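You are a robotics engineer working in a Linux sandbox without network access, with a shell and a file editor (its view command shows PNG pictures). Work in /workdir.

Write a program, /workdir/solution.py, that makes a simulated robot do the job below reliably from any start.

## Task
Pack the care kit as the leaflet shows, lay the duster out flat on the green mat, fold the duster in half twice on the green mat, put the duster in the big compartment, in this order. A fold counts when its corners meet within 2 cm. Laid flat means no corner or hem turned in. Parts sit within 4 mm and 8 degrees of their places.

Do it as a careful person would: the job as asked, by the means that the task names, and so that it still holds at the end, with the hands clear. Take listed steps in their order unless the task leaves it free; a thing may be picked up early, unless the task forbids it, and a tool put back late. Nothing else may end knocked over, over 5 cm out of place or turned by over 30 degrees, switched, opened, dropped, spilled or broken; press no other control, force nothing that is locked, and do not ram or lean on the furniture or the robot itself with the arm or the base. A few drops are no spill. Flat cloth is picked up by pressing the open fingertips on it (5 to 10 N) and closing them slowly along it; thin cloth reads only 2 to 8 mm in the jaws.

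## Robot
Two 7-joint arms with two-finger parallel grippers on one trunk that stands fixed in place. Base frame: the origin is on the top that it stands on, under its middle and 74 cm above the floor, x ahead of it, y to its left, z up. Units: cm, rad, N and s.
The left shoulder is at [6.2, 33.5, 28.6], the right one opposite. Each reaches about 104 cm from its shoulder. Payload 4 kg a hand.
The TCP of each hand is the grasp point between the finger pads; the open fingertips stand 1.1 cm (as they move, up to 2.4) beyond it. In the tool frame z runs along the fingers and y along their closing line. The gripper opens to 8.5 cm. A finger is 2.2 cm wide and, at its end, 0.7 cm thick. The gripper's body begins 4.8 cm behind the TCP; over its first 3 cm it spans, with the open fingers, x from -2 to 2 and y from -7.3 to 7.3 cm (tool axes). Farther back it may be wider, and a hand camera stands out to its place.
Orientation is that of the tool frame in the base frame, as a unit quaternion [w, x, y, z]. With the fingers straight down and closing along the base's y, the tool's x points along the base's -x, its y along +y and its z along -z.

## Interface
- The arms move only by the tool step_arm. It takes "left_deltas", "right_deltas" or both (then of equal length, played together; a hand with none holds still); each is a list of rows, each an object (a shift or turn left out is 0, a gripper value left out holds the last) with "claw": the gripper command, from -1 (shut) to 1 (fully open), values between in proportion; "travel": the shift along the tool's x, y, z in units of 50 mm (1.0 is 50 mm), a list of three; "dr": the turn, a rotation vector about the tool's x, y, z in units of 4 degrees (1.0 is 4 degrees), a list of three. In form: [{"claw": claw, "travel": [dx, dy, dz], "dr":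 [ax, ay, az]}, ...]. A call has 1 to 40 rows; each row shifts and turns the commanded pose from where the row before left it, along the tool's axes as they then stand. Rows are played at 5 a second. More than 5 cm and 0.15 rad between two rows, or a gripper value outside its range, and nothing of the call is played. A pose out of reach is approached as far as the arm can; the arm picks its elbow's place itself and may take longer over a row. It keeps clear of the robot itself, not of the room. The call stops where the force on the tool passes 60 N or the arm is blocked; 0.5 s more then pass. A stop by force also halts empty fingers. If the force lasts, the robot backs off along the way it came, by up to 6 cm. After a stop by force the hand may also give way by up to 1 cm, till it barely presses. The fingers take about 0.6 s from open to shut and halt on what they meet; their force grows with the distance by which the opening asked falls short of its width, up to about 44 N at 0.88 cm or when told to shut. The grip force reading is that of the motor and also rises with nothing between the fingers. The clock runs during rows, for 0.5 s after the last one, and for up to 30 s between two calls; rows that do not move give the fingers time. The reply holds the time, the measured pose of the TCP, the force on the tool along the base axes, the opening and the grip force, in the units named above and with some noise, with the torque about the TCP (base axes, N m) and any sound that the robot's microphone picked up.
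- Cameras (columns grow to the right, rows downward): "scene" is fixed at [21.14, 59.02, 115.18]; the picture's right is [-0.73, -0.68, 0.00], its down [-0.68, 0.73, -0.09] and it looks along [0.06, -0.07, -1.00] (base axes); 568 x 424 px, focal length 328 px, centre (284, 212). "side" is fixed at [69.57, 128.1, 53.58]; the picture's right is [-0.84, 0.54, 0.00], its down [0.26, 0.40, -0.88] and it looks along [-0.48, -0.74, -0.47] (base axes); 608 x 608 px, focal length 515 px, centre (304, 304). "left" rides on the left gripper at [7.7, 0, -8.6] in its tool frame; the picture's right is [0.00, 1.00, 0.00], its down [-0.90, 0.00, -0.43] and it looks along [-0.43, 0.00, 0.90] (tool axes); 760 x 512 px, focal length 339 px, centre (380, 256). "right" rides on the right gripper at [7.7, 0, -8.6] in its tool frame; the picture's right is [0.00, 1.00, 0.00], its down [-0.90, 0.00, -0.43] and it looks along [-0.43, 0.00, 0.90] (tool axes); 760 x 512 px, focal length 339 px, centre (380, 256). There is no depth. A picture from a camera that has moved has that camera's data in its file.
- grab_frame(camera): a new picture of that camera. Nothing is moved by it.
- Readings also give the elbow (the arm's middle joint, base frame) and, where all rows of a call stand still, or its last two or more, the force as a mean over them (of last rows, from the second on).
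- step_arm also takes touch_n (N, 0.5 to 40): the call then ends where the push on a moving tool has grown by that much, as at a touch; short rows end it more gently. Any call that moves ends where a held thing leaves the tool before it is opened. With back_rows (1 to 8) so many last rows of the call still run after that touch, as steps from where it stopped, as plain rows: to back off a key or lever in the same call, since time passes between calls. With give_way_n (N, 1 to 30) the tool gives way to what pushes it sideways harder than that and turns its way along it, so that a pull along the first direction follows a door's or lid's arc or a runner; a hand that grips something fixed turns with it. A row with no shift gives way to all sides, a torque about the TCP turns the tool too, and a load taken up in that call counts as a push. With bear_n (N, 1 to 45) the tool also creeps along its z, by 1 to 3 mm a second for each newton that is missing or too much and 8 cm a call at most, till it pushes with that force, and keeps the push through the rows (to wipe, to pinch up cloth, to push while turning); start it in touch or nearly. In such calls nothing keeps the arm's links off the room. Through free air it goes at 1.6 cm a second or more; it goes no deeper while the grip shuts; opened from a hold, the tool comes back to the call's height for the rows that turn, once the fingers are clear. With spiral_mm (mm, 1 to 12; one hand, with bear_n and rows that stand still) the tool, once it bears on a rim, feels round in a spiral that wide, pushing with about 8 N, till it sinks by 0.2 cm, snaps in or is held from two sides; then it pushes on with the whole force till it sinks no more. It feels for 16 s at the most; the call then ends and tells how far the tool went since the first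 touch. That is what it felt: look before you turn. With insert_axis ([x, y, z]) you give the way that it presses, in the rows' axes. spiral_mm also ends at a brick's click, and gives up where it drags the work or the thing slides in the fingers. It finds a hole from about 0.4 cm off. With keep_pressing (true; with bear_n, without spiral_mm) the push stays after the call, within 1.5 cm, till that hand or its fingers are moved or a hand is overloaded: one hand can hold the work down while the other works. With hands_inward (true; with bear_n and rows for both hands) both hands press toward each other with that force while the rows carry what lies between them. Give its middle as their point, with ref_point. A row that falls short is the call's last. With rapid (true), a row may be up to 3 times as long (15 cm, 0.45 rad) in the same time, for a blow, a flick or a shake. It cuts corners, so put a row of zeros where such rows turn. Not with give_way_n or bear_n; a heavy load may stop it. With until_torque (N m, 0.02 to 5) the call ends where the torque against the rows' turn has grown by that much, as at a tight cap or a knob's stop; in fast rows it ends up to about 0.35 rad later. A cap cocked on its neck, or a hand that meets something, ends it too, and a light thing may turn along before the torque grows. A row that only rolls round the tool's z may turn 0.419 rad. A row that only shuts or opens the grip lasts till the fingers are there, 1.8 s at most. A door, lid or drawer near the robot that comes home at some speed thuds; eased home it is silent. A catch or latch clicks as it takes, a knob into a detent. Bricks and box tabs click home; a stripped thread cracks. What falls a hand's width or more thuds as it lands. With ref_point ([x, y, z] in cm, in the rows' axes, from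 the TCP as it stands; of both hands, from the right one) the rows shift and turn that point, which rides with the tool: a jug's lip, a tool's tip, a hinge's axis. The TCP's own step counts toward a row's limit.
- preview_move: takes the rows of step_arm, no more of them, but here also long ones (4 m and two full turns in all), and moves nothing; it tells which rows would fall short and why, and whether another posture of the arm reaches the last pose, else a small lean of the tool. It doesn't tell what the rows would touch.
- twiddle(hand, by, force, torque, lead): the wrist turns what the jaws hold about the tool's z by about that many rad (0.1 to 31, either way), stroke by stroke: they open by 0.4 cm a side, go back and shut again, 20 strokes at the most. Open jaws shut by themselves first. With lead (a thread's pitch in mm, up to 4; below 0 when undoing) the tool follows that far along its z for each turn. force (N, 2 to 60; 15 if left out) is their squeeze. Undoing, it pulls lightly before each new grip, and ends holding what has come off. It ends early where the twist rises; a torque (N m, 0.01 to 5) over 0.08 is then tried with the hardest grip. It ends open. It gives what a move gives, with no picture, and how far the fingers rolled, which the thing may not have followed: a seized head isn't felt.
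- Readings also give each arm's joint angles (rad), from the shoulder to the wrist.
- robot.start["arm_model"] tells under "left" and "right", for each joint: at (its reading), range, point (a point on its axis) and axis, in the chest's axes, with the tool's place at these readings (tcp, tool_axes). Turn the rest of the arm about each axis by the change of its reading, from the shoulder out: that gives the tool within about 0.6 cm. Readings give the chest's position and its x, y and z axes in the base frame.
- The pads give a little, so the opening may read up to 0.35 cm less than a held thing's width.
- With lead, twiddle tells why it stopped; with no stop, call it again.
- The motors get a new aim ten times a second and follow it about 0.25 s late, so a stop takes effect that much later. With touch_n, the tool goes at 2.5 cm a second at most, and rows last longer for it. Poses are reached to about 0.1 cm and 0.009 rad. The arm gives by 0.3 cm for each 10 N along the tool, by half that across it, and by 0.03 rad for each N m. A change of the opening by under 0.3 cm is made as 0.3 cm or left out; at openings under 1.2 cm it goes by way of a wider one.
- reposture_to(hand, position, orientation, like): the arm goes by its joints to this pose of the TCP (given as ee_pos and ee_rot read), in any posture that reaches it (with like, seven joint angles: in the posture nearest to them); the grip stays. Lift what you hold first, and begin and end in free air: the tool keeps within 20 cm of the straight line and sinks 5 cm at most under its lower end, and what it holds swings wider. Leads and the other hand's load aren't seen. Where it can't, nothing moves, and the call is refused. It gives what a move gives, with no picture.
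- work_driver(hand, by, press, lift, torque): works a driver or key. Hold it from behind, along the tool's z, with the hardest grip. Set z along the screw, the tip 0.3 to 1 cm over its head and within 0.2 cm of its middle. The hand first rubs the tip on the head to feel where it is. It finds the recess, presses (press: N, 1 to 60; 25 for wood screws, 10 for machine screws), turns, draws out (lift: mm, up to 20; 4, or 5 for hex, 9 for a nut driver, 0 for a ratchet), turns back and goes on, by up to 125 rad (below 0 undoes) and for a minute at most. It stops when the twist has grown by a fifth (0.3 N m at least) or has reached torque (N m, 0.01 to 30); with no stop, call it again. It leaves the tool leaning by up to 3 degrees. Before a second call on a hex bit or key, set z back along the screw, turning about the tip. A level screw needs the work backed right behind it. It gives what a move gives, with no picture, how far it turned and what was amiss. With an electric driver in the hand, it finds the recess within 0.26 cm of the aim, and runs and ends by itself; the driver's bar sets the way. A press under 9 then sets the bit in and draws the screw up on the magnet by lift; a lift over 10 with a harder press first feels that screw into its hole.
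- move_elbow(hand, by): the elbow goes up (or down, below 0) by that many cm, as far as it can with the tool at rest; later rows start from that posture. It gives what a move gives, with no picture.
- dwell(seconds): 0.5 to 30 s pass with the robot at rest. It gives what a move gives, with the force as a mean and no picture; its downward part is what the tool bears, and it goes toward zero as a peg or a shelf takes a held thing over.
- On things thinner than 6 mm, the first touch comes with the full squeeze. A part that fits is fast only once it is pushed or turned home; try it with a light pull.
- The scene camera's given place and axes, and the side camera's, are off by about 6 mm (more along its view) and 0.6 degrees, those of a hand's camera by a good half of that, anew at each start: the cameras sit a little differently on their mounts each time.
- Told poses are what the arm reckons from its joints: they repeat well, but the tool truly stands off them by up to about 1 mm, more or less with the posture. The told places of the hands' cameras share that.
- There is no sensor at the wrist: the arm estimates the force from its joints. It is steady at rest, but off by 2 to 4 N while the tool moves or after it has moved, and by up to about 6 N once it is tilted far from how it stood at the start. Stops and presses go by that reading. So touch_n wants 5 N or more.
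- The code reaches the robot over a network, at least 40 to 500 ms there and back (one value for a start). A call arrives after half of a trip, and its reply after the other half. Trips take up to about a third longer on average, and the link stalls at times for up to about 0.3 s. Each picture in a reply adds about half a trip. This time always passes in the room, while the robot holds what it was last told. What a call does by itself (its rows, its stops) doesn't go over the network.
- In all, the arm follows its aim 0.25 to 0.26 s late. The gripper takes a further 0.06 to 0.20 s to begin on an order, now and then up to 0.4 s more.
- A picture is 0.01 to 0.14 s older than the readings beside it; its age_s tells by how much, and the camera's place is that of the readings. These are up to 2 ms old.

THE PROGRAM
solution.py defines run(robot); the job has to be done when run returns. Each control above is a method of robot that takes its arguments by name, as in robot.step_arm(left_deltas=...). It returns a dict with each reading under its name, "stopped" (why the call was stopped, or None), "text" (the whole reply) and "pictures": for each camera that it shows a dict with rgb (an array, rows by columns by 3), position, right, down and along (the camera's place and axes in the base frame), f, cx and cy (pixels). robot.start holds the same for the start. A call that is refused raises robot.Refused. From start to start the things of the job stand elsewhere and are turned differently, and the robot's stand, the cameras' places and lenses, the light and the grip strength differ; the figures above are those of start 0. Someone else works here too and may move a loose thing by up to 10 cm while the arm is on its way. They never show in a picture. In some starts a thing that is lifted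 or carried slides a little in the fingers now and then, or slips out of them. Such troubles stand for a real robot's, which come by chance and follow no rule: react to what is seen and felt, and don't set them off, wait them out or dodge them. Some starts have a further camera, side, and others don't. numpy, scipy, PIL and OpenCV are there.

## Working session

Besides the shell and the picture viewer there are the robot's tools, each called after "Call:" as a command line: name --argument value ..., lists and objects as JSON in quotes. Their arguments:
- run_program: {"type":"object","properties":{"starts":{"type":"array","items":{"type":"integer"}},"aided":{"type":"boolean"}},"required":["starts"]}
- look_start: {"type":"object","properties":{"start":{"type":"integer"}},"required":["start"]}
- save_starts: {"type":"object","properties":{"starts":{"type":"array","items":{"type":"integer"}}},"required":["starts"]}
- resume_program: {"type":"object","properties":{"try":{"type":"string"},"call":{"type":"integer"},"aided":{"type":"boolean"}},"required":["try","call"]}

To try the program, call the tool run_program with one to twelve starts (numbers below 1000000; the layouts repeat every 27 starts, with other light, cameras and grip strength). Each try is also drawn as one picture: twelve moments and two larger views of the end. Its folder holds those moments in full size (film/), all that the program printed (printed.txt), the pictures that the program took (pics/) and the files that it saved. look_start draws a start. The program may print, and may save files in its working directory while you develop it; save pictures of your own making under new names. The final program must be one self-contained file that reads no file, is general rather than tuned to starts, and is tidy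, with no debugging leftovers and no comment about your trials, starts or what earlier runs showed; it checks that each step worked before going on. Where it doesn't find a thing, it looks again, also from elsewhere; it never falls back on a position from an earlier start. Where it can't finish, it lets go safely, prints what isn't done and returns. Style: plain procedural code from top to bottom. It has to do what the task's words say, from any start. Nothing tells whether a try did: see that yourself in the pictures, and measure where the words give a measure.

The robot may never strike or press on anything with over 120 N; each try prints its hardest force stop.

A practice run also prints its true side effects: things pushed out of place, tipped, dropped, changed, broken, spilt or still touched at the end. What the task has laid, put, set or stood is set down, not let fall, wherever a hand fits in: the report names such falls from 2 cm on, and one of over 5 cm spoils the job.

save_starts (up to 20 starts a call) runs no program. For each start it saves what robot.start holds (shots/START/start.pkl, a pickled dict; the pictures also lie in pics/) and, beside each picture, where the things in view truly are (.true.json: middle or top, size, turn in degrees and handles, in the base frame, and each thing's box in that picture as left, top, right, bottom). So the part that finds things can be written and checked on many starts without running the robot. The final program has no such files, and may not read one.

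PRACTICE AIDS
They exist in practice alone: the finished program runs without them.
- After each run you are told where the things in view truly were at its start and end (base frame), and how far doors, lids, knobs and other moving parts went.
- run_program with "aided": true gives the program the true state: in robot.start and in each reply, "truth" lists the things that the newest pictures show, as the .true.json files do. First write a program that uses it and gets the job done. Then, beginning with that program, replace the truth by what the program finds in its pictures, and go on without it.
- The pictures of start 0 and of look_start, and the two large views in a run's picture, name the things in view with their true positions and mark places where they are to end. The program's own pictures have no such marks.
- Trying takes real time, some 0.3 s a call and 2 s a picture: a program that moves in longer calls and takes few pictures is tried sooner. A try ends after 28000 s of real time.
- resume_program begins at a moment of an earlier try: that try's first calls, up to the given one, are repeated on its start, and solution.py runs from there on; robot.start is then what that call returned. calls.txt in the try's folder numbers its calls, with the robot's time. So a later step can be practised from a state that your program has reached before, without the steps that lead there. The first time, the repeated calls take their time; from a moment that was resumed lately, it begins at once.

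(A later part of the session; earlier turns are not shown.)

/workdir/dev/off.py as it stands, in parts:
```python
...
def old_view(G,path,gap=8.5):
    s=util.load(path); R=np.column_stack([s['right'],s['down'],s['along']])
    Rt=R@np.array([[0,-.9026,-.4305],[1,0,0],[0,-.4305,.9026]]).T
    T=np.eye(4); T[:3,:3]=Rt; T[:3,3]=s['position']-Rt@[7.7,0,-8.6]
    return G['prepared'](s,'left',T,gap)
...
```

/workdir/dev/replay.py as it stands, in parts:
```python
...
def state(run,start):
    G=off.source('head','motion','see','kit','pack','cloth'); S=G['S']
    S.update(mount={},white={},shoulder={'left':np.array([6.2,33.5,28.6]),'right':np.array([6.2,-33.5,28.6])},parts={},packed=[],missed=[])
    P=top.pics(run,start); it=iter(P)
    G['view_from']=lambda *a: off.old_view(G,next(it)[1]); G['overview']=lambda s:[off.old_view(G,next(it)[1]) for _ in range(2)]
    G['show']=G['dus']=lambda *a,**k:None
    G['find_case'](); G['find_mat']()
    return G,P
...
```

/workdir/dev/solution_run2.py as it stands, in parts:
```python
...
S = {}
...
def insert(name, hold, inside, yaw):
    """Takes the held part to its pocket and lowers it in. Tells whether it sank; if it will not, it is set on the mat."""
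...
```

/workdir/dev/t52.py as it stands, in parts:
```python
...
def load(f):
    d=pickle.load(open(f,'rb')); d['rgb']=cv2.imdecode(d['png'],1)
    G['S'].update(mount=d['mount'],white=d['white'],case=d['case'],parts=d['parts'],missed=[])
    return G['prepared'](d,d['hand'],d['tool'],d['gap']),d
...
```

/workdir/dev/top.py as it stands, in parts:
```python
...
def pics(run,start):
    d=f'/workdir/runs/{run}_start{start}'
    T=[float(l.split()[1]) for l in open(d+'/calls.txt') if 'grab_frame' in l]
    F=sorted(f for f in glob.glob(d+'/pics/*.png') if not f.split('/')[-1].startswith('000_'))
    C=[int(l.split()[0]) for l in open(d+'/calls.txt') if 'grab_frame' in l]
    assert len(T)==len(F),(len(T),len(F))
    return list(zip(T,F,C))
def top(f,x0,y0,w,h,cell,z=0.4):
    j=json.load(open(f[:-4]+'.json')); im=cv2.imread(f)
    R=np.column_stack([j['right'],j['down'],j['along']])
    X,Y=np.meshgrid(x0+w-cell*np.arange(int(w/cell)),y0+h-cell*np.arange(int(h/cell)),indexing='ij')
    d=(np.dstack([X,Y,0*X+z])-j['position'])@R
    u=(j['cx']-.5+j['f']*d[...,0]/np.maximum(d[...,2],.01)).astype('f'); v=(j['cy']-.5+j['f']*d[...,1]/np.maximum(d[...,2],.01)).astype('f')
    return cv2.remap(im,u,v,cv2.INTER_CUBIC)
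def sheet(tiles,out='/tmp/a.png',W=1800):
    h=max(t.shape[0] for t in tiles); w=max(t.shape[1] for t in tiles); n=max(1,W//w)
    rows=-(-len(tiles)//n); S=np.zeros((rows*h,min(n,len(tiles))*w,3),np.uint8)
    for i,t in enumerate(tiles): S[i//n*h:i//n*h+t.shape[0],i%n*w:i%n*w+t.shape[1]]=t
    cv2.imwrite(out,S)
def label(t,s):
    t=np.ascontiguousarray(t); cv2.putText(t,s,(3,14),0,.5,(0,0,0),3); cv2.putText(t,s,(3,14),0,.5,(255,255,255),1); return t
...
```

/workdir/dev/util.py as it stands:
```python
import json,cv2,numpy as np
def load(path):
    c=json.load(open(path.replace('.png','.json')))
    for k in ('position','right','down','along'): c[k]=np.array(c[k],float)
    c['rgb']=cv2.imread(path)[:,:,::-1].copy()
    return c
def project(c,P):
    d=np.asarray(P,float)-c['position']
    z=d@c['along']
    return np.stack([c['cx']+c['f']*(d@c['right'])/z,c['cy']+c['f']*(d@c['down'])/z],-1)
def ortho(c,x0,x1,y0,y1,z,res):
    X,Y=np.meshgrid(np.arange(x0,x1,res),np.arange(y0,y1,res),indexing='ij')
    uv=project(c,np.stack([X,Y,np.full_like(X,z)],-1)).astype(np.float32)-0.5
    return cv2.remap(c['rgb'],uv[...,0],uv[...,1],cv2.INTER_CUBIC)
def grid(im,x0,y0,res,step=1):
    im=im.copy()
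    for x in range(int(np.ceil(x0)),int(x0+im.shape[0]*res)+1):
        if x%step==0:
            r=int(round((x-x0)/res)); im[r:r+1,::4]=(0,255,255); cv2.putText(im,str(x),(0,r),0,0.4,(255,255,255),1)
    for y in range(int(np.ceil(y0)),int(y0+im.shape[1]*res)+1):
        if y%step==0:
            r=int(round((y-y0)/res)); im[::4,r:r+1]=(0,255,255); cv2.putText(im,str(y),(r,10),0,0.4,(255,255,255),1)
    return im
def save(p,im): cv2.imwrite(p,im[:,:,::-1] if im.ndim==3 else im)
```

View /workdir/runs/087_start410/film.png

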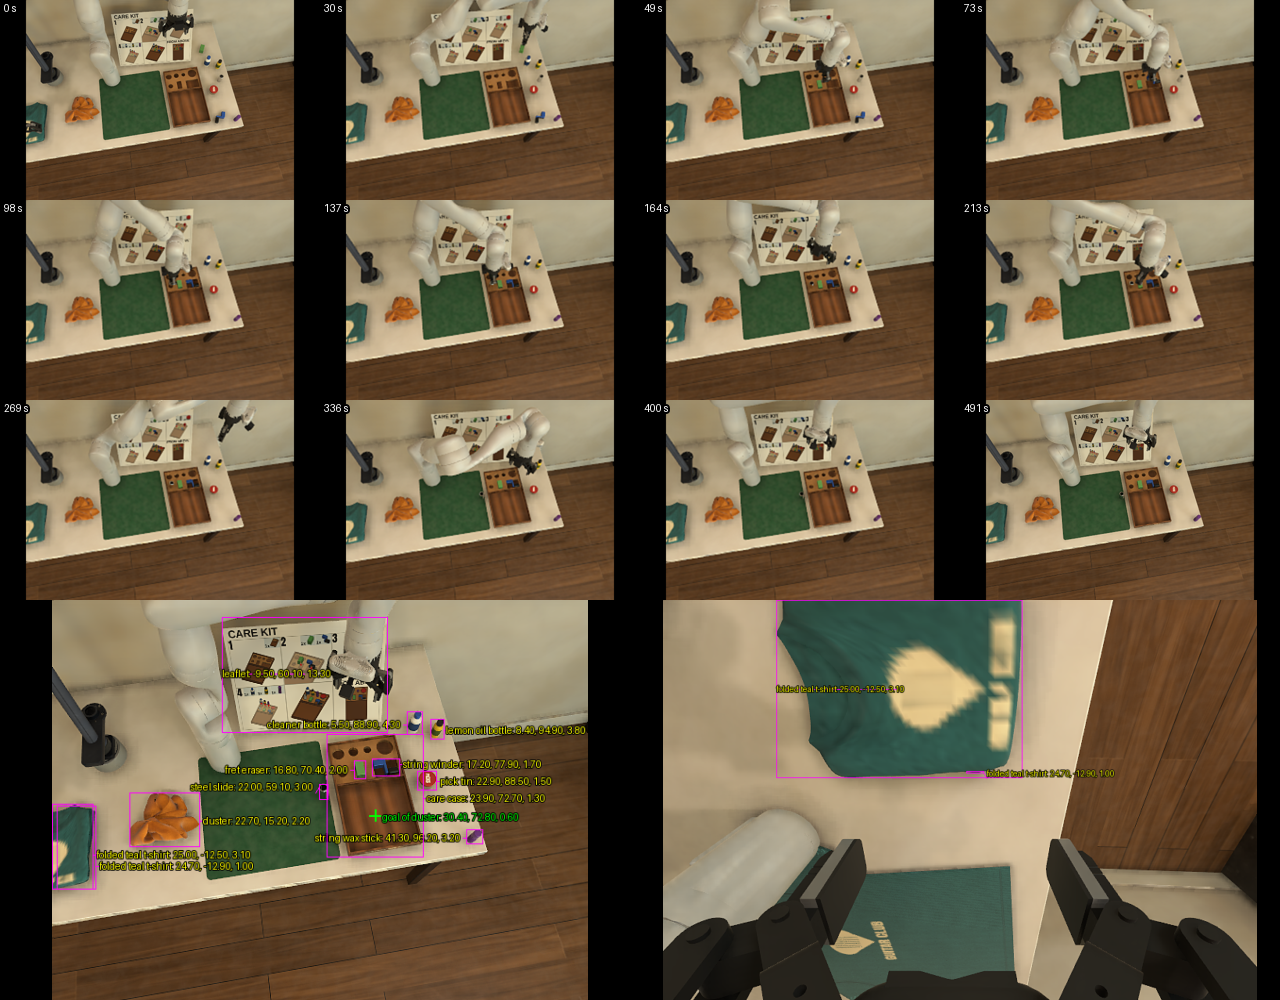

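View /workdir/runs/087_start407/film.png

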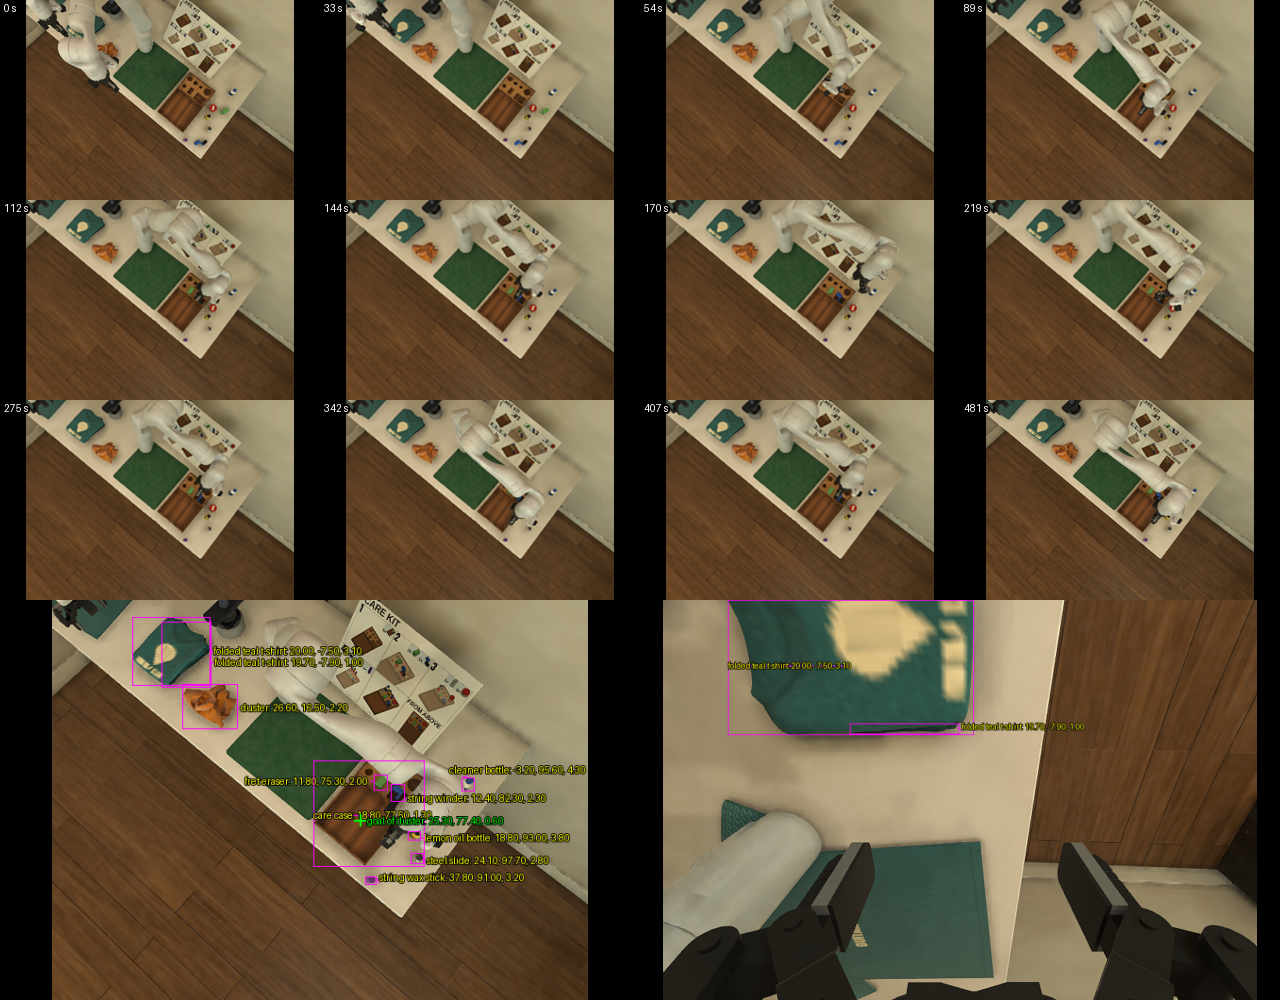

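```bash
cd /workdir; sed -n 28,100p runs/087_start407/calls.txt | cut -c1-260; cat dev/top.py | head -30; cat dev/off.py; ls runs/087_start407/pics | head -8
```

```text
28 84.2 s step_arm
29 84.7 s grab_frame
30 88.6 s step_arm
31 89.1 s grab_frame
32 93.8 s step_arm
33 94.3 s grab_frame
34 96.2 s step_arm
35 101.2 s step_arm
36 102.8 s step_arm
37 106.6 s step_arm
38 109.4 s step_arm
39 109.9 s grab_frame
40 112.5 s step_arm
41 114.0 s step_arm
42 116.0 s step_arm
43 117.6 s step_arm
44 119.2 s step_arm
45 120.6 s step_arm
46 121.1 s grab_frame
47 123.1 s step_arm
48 123.6 s grab_frame
49 127.1 s step_arm
50 127.6 s grab_frame
51 132.3 s step_arm
52 132.8 s grab_frame
53 136.4 s step_arm
54 136.9 s grab_frame
55 143.2 s step_arm
56 143.6 s grab_frame
57 145.6 s step_arm
58 149.8 s step_arm
59 151.1 s step_arm
60 153.0 s step_arm
61 153.4 s grab_frame
62 156.0 s step_arm
63 157.5 s step_arm
64 159.3 s step_arm
65 161.1 s step_arm
66 162.9 s step_arm
67 164.5 s step_arm
68 165.0 s grab_frame
69 167.1 s step_arm
70 167.6 s grab_frame
71 170.5 s step_arm
72 170.9 s grab_frame
73 174.8 s step_arm
74 175.2 s grab_frame
75 178.9 s step_arm
76 179.4 s grab_frame
77 185.7 s step_arm
78 186.3 s grab_frame
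79 188.2 s step_arm
80 192.3 s step_arm
81 193.8 s step_arm
82 195.5 s step_arm
83 195.9 s grab_frame
84 198.4 s step_arm
85 199.9 s step_arm
86 201.8 s step_arm
87 203.5 s step_arm
88 205.3 s step_arm
89 206.9 s step_arm
90 207.5 s grab_frame
91 209.5 s step_arm
92 209.9 s grab_frame
93 213.5 s step_arm
94 214.0 s grab_frame
95 218.6 s step_arm
96 219.1 s grab_frame
97 222.8 s step_arm
98 223.2 s grab_frame
99 229.5 s step_arm
100 230.0 s grab_frame
"""top.py RUN start t0-t1[,t0-t1..] [x0,y0,w,h,cell]: top views of the clean run's pictures"""
import sys,glob,json,re,numpy as np,cv2
sys.path.insert(0,'/workdir/dev')
def pics(run,start):
    d=f'/workdir/runs/{run}_start{start}'
    T=[float(l.split()[1]) for l in open(d+'/calls.txt') if 'grab_frame' in l]
    F=sorted(f for f in glob.glob(d+'/pics/*.png') if not f.split('/')[-1].startswith('000_'))
    C=[int(l.split()[0]) for l in open(d+'/calls.txt') if 'grab_frame' in l]
    assert len(T)==len(F),(len(T),len(F))
    return list(zip(T,F,C))
def top(f,x0,y0,w,h,cell,z=0.4):
    j=json.load(open(f[:-4]+'.json')); im=cv2.imread(f)
    R=np.column_stack([j['right'],j['down'],j['along']])
    X,Y=np.meshgrid(x0+w-cell*np.arange(int(w/cell)),y0+h-cell*np.arange(int(h/cell)),indexing='ij')
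    d=(np.dstack([X,Y,0*X+z])-j['position'])@R
    u=(j['cx']-.5+j['f']*d[...,0]/np.maximum(d[...,2],.01)).astype('f'); v=(j['cy']-.5+j['f']*d[...,1]/np.maximum(d[...,2],.01)).astype('f')
    return cv2.remap(im,u,v,cv2.INTER_CUBIC)
def sheet(tiles,out='/tmp/a.png',W=1800):
    h=max(t.shape[0] for t in tiles); w=max(t.shape[1] for t in tiles); n=max(1,W//w)
    rows=-(-len(tiles)//n); S=np.zeros((rows*h,min(n,len(tiles))*w,3),np.uint8)
    for i,t in enumerate(tiles): S[i//n*h:i//n*h+t.shape[0],i%n*w:i%n*w+t.shape[1]]=t
    cv2.imwrite(out,S)
def label(t,s):
    t=np.ascontiguousarray(t); cv2.putText(t,s,(3,14),0,.5,(0,0,0),3); cv2.putText(t,s,(3,14),0,.5,(255,255,255),1); return t
if __name__=='__main__':
    run=sys.argv[1]; box=[float(v) for v in sys.argv[2].split(',')] if sys.argv[2]!='raw' else None; tiles=[]
    for a in sys.argv[3:]:
        start,rs=a.split(':')
        for r in rs.split(','):
            lo,hi=map(float,r.split('-'))
"""offline helpers: exec the src files into one namespace"""
import sys,glob,json,pickle
sys.path.insert(0,'/workdir/dev')
import util
def source(*names):
    g={}
    exec(compile("".join(l for n in names for l in open(f'/workdir/src/{n}.py') if not l.rstrip().endswith("# DEV")),'src','exec'),g)
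    g['log']=lambda *a:None
    return g

import re,numpy as np,cv2
def old_view(G,path,gap=8.5):
    s=util.load(path); R=np.column_stack([s['right'],s['down'],s['along']])
    Rt=R@np.array([[0,-.9026,-.4305],[1,0,0],[0,-.4305,.9026]]).T
    T=np.eye(4); T[:3,:3]=Rt; T[:3,3]=s['position']-Rt@[7.7,0,-8.6]
    return G['prepared'](s,'left',T,gap)
def run_mount(d):
    v=[float(x) for x in re.findall(r'-?\d+\.\d+',[l for l in open(d+'/log.txt') if 'CASE' in l][0].split('CASE')[1])]
    return np.r_[v[3:6],np.radians(v[6:9])]
def kept(G,path):
    d=pickle.load(open(path,'rb')); d['rgb']=cv2.imdecode(d['png'],1)
    G['S'].update(mount=d['mount'],white=d['white'],case=d['case'],parts=d['parts'],mat=d['mat'],edge=d['edge'])
    return G['prepared'](d,d['hand'],d['tool'],d['gap']),d
def rgb8(v,scale=1):
    im=np.clip(np.nan_to_num(v['img'],nan=.6)*190,0,255).astype(np.uint8)
    return cv2.resize(im,None,fx=scale,fy=scale,interpolation=cv2.INTER_CUBIC)
000_left.json
000_left.png
000_right.json
000_right.png
000_scene.json
000_scene.png
000_side.json
000_side.png
```

```bash
cd /workdir; sed -n 40,165p runs/087_start410/calls.txt | cut -c1-220; ls runs/087_start410/pics | grep png | tr '\n' ' '
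```

```text
40 77.1 s step_arm
41 78.3 s step_arm
42 79.4 s step_arm
43 80.7 s step_arm
44 82.2 s step_arm
45 83.2 s step_arm
46 83.4 s grab_frame
47 85.0 s step_arm
48 85.2 s grab_frame
49 87.9 s step_arm
50 88.0 s grab_frame
51 90.3 s step_arm
52 94.0 s step_arm
53 95.2 s step_arm
54 98.3 s step_arm
55 100.0 s step_arm
56 100.2 s grab_frame
57 101.4 s step_arm
58 102.8 s step_arm
59 113.5 s step_arm
60 114.6 s step_arm
61 115.7 s step_arm
62 117.1 s step_arm
63 118.2 s step_arm
64 118.4 s grab_frame
65 120.1 s step_arm
66 120.3 s grab_frame
67 122.5 s step_arm
68 122.7 s grab_frame
69 126.0 s step_arm
70 126.2 s grab_frame
71 129.4 s step_arm
72 129.6 s grab_frame
73 135.0 s step_arm
74 135.2 s grab_frame
75 136.7 s step_arm
76 140.4 s step_arm
77 141.7 s step_arm
78 143.5 s step_arm
79 143.7 s grab_frame
80 145.1 s step_arm
81 146.4 s step_arm
82 155.0 s step_arm
83 156.3 s step_arm
84 157.6 s step_arm
85 158.9 s step_arm
86 159.9 s step_arm
87 160.1 s grab_frame
88 161.7 s step_arm
89 161.9 s grab_frame
90 164.1 s step_arm
91 164.2 s grab_frame
92 167.6 s step_arm
93 167.8 s grab_frame
94 171.0 s step_arm
95 171.2 s grab_frame
96 176.6 s step_arm
97 176.8 s grab_frame
98 178.4 s step_arm
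99 181.7 s step_arm
100 183.0 s step_arm
101 185.0 s step_arm
102 185.2 s grab_frame
103 186.4 s step_arm
104 187.8 s step_arm
105 200.6 s step_arm
106 201.8 s step_arm
107 202.9 s step_arm
108 204.2 s step_arm
109 205.3 s step_arm
110 205.4 s grab_frame
111 207.2 s step_arm
112 207.4 s grab_frame
113 209.6 s step_arm
114 209.8 s grab_frame
115 213.1 s step_arm
116 213.3 s grab_frame
117 216.5 s step_arm
118 216.7 s grab_frame
119 223.5 s step_arm
120 223.7 s grab_frame
121 227.1 s step_arm
122 227.2 s grab_frame
123 230.4 s step_arm
124 230.6 s grab_frame
125 237.4 s step_arm
126 237.6 s grab_frame
127 241.0 s step_arm
128 241.2 s grab_frame
129 244.4 s step_arm
130 244.5 s grab_frame
131 251.6 s step_arm
132 251.8 s grab_frame
133 255.2 s step_arm
134 255.3 s grab_frame
135 258.5 s step_arm
136 258.7 s grab_frame
137 265.4 s step_arm
138 265.6 s grab_frame
139 269.0 s step_arm
140 269.1 s grab_frame
141 272.3 s step_arm
142 272.5 s grab_frame
143 278.3 s step_arm
144 278.6 s grab_frame
145 280.1 s step_arm
146 283.8 s step_arm
147 285.4 s step_arm
148 287.3 s step_arm
149 287.5 s grab_frame
150 288.9 s step_arm
151 290.3 s step_arm
152 299.2 s step_arm
153 300.6 s step_arm
154 300.7 s grab_frame
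155 302.6 s step_arm
156 303.7 s step_arm
157 304.8 s step_arm
158 306.1 s step_arm
159 308.3 s step_arm
160 308.5 s grab_frame
161 311.9 s step_arm
162 312.1 s grab_frame
163 315.3 s step_arm
164 315.4 s grab_frame
165 321.9 s step_arm
000_left.png 000_right.png 000_scene.png 000_side.png 003_left.png 006_left.png 008_left.png 014_left.png 016_left.png 019_left.png 027_left.png 035_left.png 037_left.png 042_left.png 050_left.png 058_left.png 061_left.png 063_left.png 071_left.png 080_left.png 083_left.png 085_left.png 087_left.png 090_left.png 092_left.png 098_left.png 108_left.png 110_left.png 113_left.png 115_left.png 117_left.png 120_left.png 125_left.png 135_left.png 137_left.png 139_left.png 142_left.png 144_left.png 146_left.png 149_left.png 151_left.png 153_left.png 156_left.png 158_left.png 160_left.png 163_left.png 165_left.png 167_left.png 170_left.png 172_left.png 174_left.png 180_left.png 186_left.png 192_left.png 194_left.png 197_left.png 199_left.png 201_left.png 203_left.png 206_left.png 208_left.png 210_left.png 212_left.png 215_left.png 217_left.png 219_left.png 221_left.png 223_left.png 226_left.png 228_left.png 230_left.png 232_left.png 234_left.png 237_left.png 239_left.png 241_left.png 243_left.png 246_left.png 248_left.png 250_left.png 252_left.png 254_left.png 256_left.png 259_left.png 261_left.png 263_left.png 265_left.png 267_left.png 269_left.png 272_left.png 274_left.png 276_left.png 
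```

```bash
cd /workdir; cat > dev/t60.py <<'EOF'
import sys; sys.path.insert(0,'/workdir/dev')
import top,cv2,numpy as np,json
def crop(f,pt,r=110,s=2):
    j=json.load(open(f[:-4]+'.json')); im=cv2.imread(f)
    R=np.column_stack([j['right'],j['down'],j['along']]); d=(np.array(pt)-j['position'])@R
    u=j['cx']+j['f']*d[0]/d[2]; v=j['cy']+j['f']*d[1]/d[2]
    r=j['f']*r/d[2]
    M=np.array([[2*r/440,0,u-r],[0,2*r/440,v-r]])
    return cv2.warpAffine(im,M,(440,440),flags=cv2.INTER_CUBIC|cv2.WARP_INVERSE_MAP)
for s,pt,calls,out in ((407,(12.3,82.5,2),(34,33,39,46,48,56,61,68,70,83,90,92),'/tmp/a.png'),(410,(16.9,65.6,2.5),(56,64,66,74,79,87,89,102,110,112,149,154),'/tmp/b.png')):
    P=top.pics('087',s)
    top.sheet([top.label(crop(f,pt,6.5),f'{c} t{t:.0f}') for t,f,c in P if c in calls],out)
EOF
python3 dev/t60.py
```

```text
(no output)
```

View /tmp/a.png

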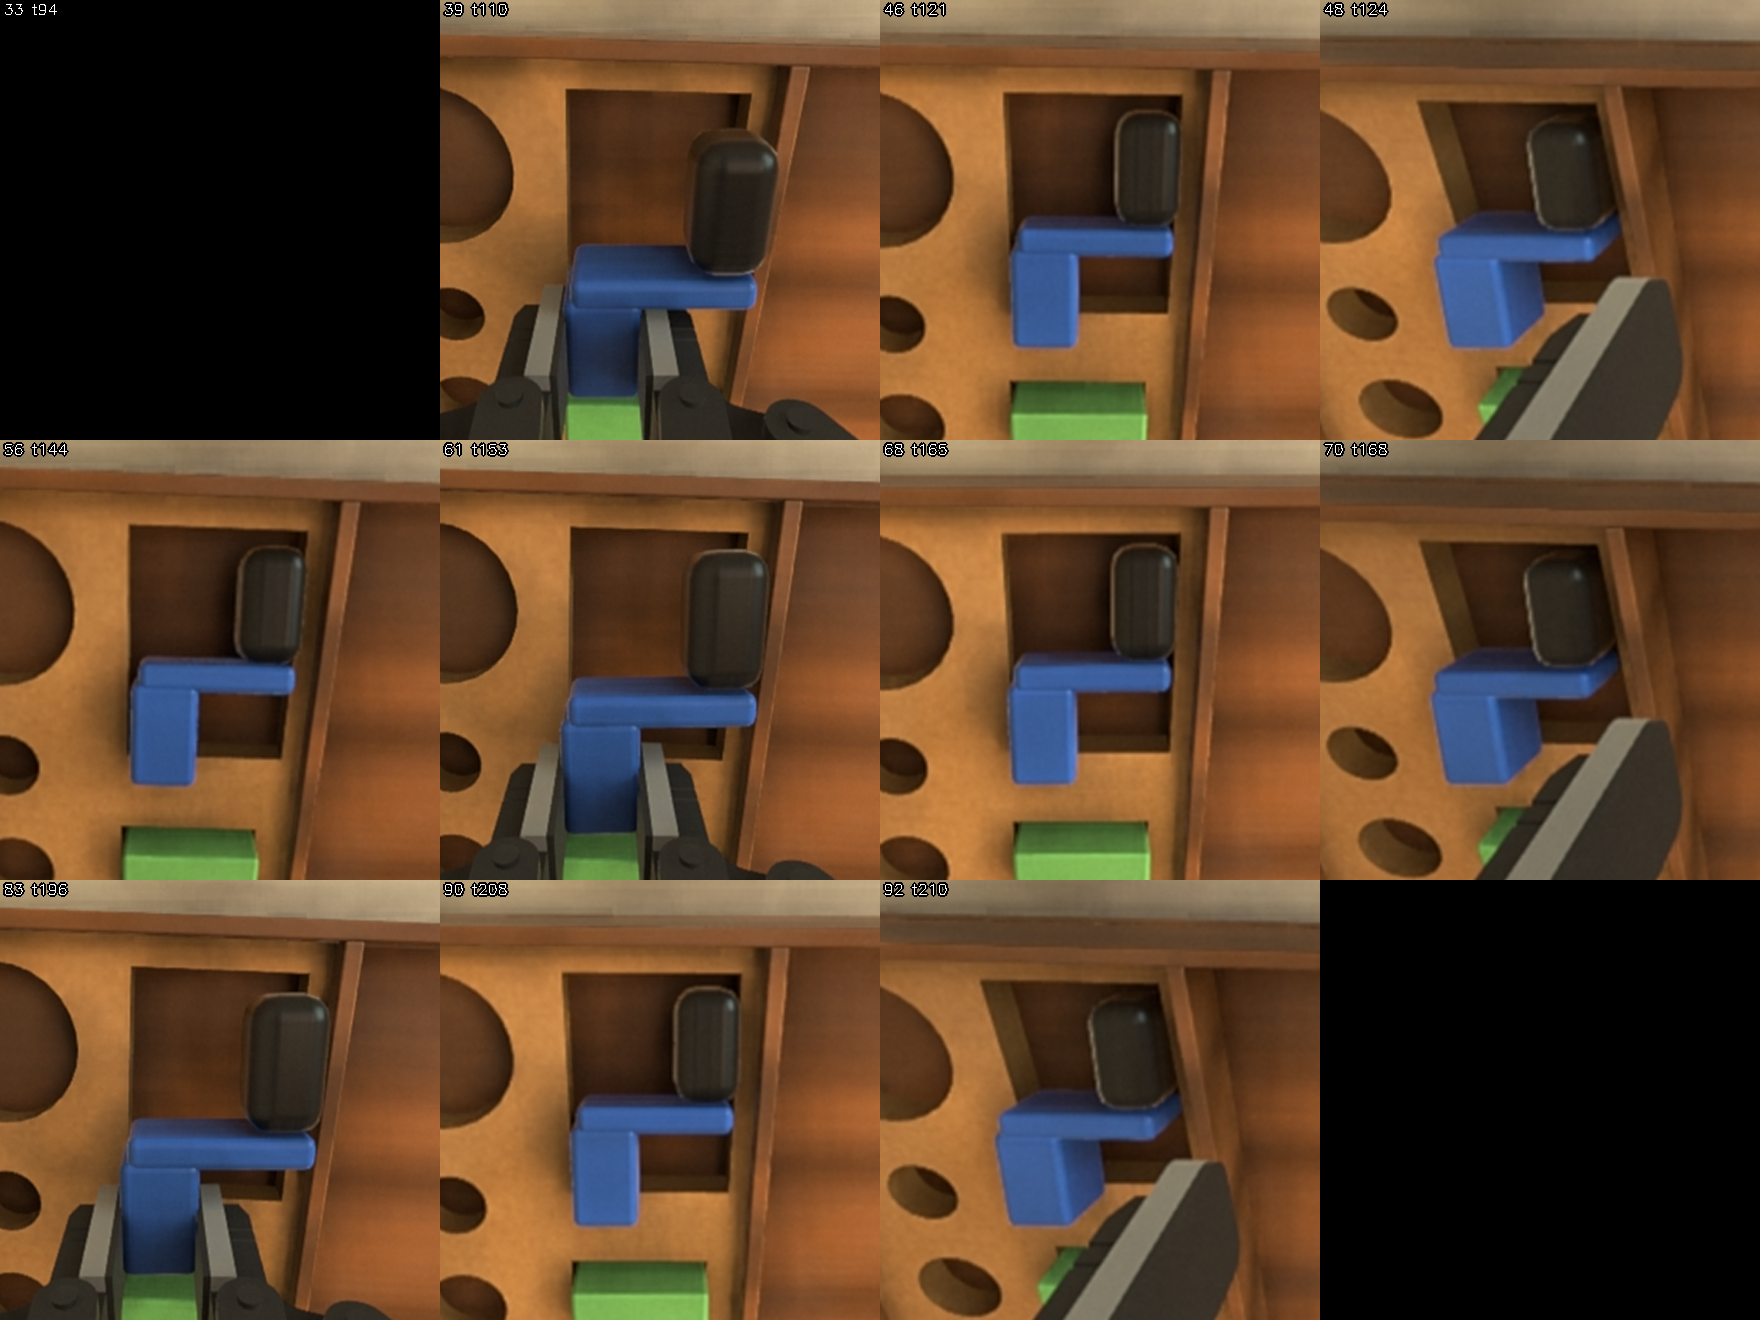

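View /tmp/b.png

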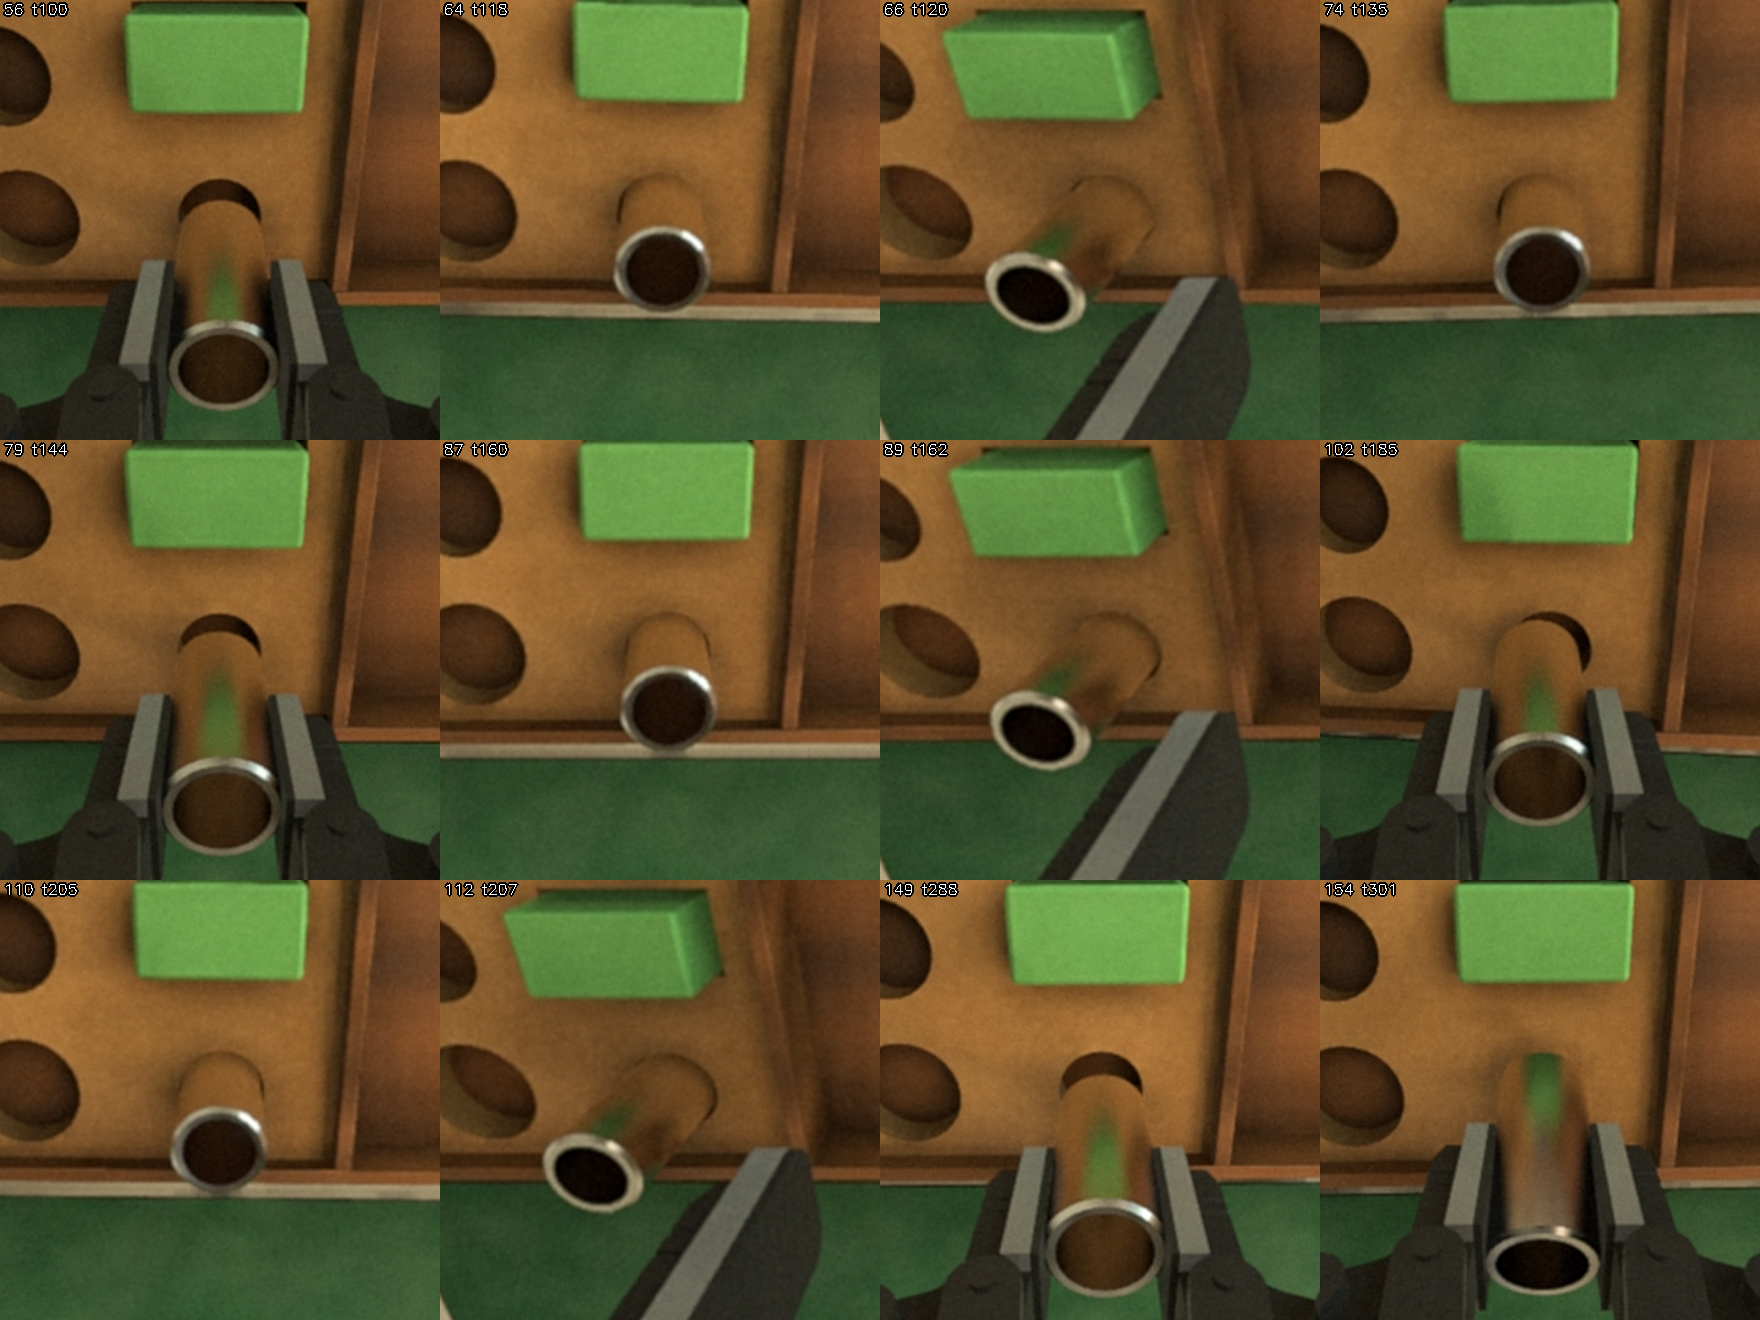

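```bash
cd /workdir; cat > dev/t61.py <<'EOF'
import sys; sys.path.insert(0,'/workdir/dev')
import numpy as np, off, replay, top, json, util
np.set_printoptions(precision=2,suppress=True,linewidth=200)
def tool(f):
    s=util.load(f); R=np.column_stack([s['right'],s['down'],s['along']]); Rt=R@np.array([[0,-.9026,-.4305],[1,0,0],[0,-.4305,.9026]]).T
    T=np.eye(4); T[:3,:3]=Rt; T[:3,3]=s['position']-Rt@[7.7,0,-8.6]; return T
for s,name,pairs,hov in ((410,'steel slide',((64,66),(87,89),(110,112)),(56,79,102,149,154)),(407,'string winder',((46,48),(68,70),(90,92)),(39,61,83))):
    G,P=replay.state('087',s); S=G['S']; F={c:f for t,f,c in P}; print(s,'mount',S['mount']['left'][:3],S['mount']['left'][3:]*57.3,'case',S['case'][:2,3])
    G['log']=lambda *a:print('   ',*a)
    for a,b in pairs:
        views=[off.old_view(G,F[c]) for c in (a,b)]; G['case_in'](views); pocket=G['pocket_place'](name)
        turn=0.03*bool(G['PARTS'][name]['ways'])
        place,share=G['fit_part'](name,pocket,views,[0.1,0.1,0.2,0.05,0.05,turn])
        print(a,'case',S['case'][:2,3],'share',round(share,2),'like',round(G['likeness'](name,place,views),2),'off',G['middle_of'](name,place)-G['middle_of'](name,pocket),'tilt',np.degrees(np.arccos(place[2,2])).round(1))
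        for dz in (0,1.2):
            p2,sh=G['fit_part'](name,pocket@G['place_of']([0,0,dz,0,0,0]),views,[.5,.5,1,1e-3,1e-3,turn],14)
            print('     free',dz,round(sh,2),round(G['likeness'](name,p2,views),2),(p2-pocket)[:3,3])
    for c in hov:
        T=tool(F[c]); v=off.old_view(G,F[c],G['PARTS'][name]['holds'][0][2]); G['case_in']([v]); print('hover',c,'tool',T[:3,3],'z',T[:3,2],'case',S['case'][:2,3],'pocket',G['pocket_place'](name)[:2,3])
EOF
python3 dev/t61.py
```

```text
410 mount [ 0.    0.08 -0.18] [ 0.03 -0.28 -0.11] case [23.78 72.41]
64 case [23.59 72.62] share 0.72 like 0.87 off [0.33 0.07 0.3 ] tilt 2.5
     free 0 0.63 0.87 [0.23 0.15 0.33]
     free 1.2 0.47 0.54 [0.17 1.03 2.1 ]
87 case [23.81 72.68] share 0.67 like 0.88 off [0.21 0.12 0.34] tilt 2.7
     free 0 0.66 0.88 [0.14 0.19 0.34]
     free 1.2 0.38 0.52 [0.06 0.85 1.67]
110 case [23.66 72.68] share 0.64 like 0.88 off [0.14 0.14 0.32] tilt 0.5
     free 0 0.63 0.88 [0.13 0.14 0.34]
     free 1.2 0.42 0.54 [0.11 0.69 1.3 ]
hover 56 tool [16.86 65.27  8.03] z [ 0. -0. -1.] case [23.66 72.43] pocket [16.76 65.34]
hover 79 tool [16.84 65.54  8.17] z [-0.01 -0.   -1.  ] case [23.68 72.58] pocket [16.76 65.5 ]
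hover 102 tool [17.21 65.42  8.09] z [-0.08  0.05 -1.  ] case [23.91 72.7 ] pocket [17.03 65.58]
hover 149 tool [16.9  65.31  8.51] z [ 0. -0. -1.] case [23.71 72.66] pocket [16.81 65.57]
hover 154 tool [16.76 65.09  7.5 ] z [ 0.03  0.09 -1.  ] case [23.82 72.64] pocket [16.93 65.53]
407 mount [ 0.12 -0.06 -0.15] [ 0.02 -0.17  0.19] case [18.62 77.39]
46 case [18.62 77.38] share 0.66 like 0.69 off [ 0.09 -0.3   0.75] tilt 8.2
     free 0 0.5 0.58 [ 0.09 -0.27  0.75]
     free 1.2 0.51 0.66 [ 0.07 -0.29  1.  ]
68 case [18.62 77.38] share 0.62 like 0.72 off [ 0.03 -0.18  0.76] tilt 8.3
     free 0 0.43 0.63 [ 0.02 -0.1   0.78]
     free 1.2 0.41 0.63 [ 0.   -0.13  0.97]
90 case [18.62 77.39] share 0.6 like 0.71 off [ 0.1  -0.27  0.74] tilt 8.0
     free 0 0.36 0.68 [ 0.1  -0.21  0.72]
     free 1.2 0.46 0.69 [ 0.08 -0.24  0.96]
hover 39 tool [10.8  80.54  6.24] z [-0.01 -0.01 -1.  ] case [18.6  77.37] pocket [12.1  82.78]
hover 61 tool [10.88 79.51  6.36] z [-0.04  0.14 -0.99] case [18.63 77.37] pocket [12.13 82.78]
hover 83 tool [10.88 79.47  6.35] z [-0.04  0.14 -0.99] case [18.63 77.36] pocket [12.13 82.76]
```

```bash
cd /workdir; cat > dev/t62.py <<'EOF'
import sys; sys.path.insert(0,'/workdir/dev')
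import numpy as np, off, replay, top, json, util, cv2
np.set_printoptions(precision=2,suppress=True,linewidth=200)
G,P=replay.state('087',410); S=G['S']; F={c:f for t,f,c in P}
name='steel slide'; true=G['flat_place']((21.85,59.1),0.2,0); tiles=[]
for c in (160,162,164):
    v=off.old_view(G,F[c]); uv=G['project'](v,[21.85,59.1,5.7]); u,w=np.int32(uv)
    print(c,uv,'hsv',np.median(v['hsv'][w-4:w+5,u-4:u+5].reshape(-1,3),axis=0),'like',G['likeness'](name,true,[v]), 'patch',[np.round(p) for p in G['patches_of'](G['PARTS'][name]['solids'][0],v) if np.linalg.norm(p-uv)<15])
    im=cv2.imread(F[c]); tiles.append(cv2.resize(im[max(0,w-50):w+50,max(0,u-50):u+50],(360,360),interpolation=cv2.INTER_CUBIC))
for s,lo,hi in ((404,660,780),(411,1385,1505)):
    for t,f,c in top.pics('087',s):
        if lo<t<hi: tiles.append(top.label(top.top(f,4,28,45,54,0.15),f'{s} {c} t{t:.0f}'))
top.sheet(tiles,W=2200)
EOF
python3 dev/t62.py; sed -n '/^[0-9]* 6[789][0-9]\.\|^[0-9]* 7[0-7][0-9]\./p' runs/087_start404/calls.txt | tr '\n' ';'
```

```text
160 [402.06 215.8 ] hsv [129.48   0.54   0.14] like 0.5548175103962422 patch []
162 [316.72 269.56] hsv [129.8    0.65   0.09] like 0.8 patch []
164 [352.45 324.01] hsv [123.08   0.65   0.07] like 0.6699615597724915 patch []
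304 671.8 s step_arm;305 671.9 s grab_frame;306 675.4 s step_arm;307 675.5 s grab_frame;308 678.8 s step_arm;309 678.9 s grab_frame;310 681.8 s step_arm;311 681.9 s grab_frame;312 685.2 s step_arm;313 685.3 s grab_frame;314 690.2 s step_arm;315 692.5 s reposture_to;316 693.7 s step_arm;317 695.1 s step_arm;318 699.0 s step_arm;319 700.4 s step_arm;320 702.0 s step_arm;321 703.0 s step_arm;322 705.7 s step_arm;323 705.8 s grab_frame;324 709.4 s step_arm;325 709.5 s grab_frame;326 712.7 s step_arm;327 712.8 s grab_frame;328 716.1 s step_arm;329 716.2 s grab_frame;330 719.2 s step_arm;331 719.3 s grab_frame;332 722.5 s step_arm;333 722.6 s grab_frame;334 727.3 s step_arm;335 728.6 s step_arm;336 730.0 s step_arm;337 739.1 s step_arm;338 746.2 s step_arm;339 747.2 s step_arm;340 748.8 s step_arm;341 749.8 s step_arm;342 752.3 s reposture_to;343 756.3 s step_arm;344 756.5 s grab_frame;345 760.7 s step_arm;346 764.0 s reposture_to;347 764.1 s grab_frame;348 768.7 s step_arm;349 768.8 s grab_frame;350 772.8 s step_arm;351 772.9 s grab_frame;352 774.3 s step_arm;353 774.4 s grab_frame;354 777.7 s step_arm;355 777.8 s grab_frame;
```

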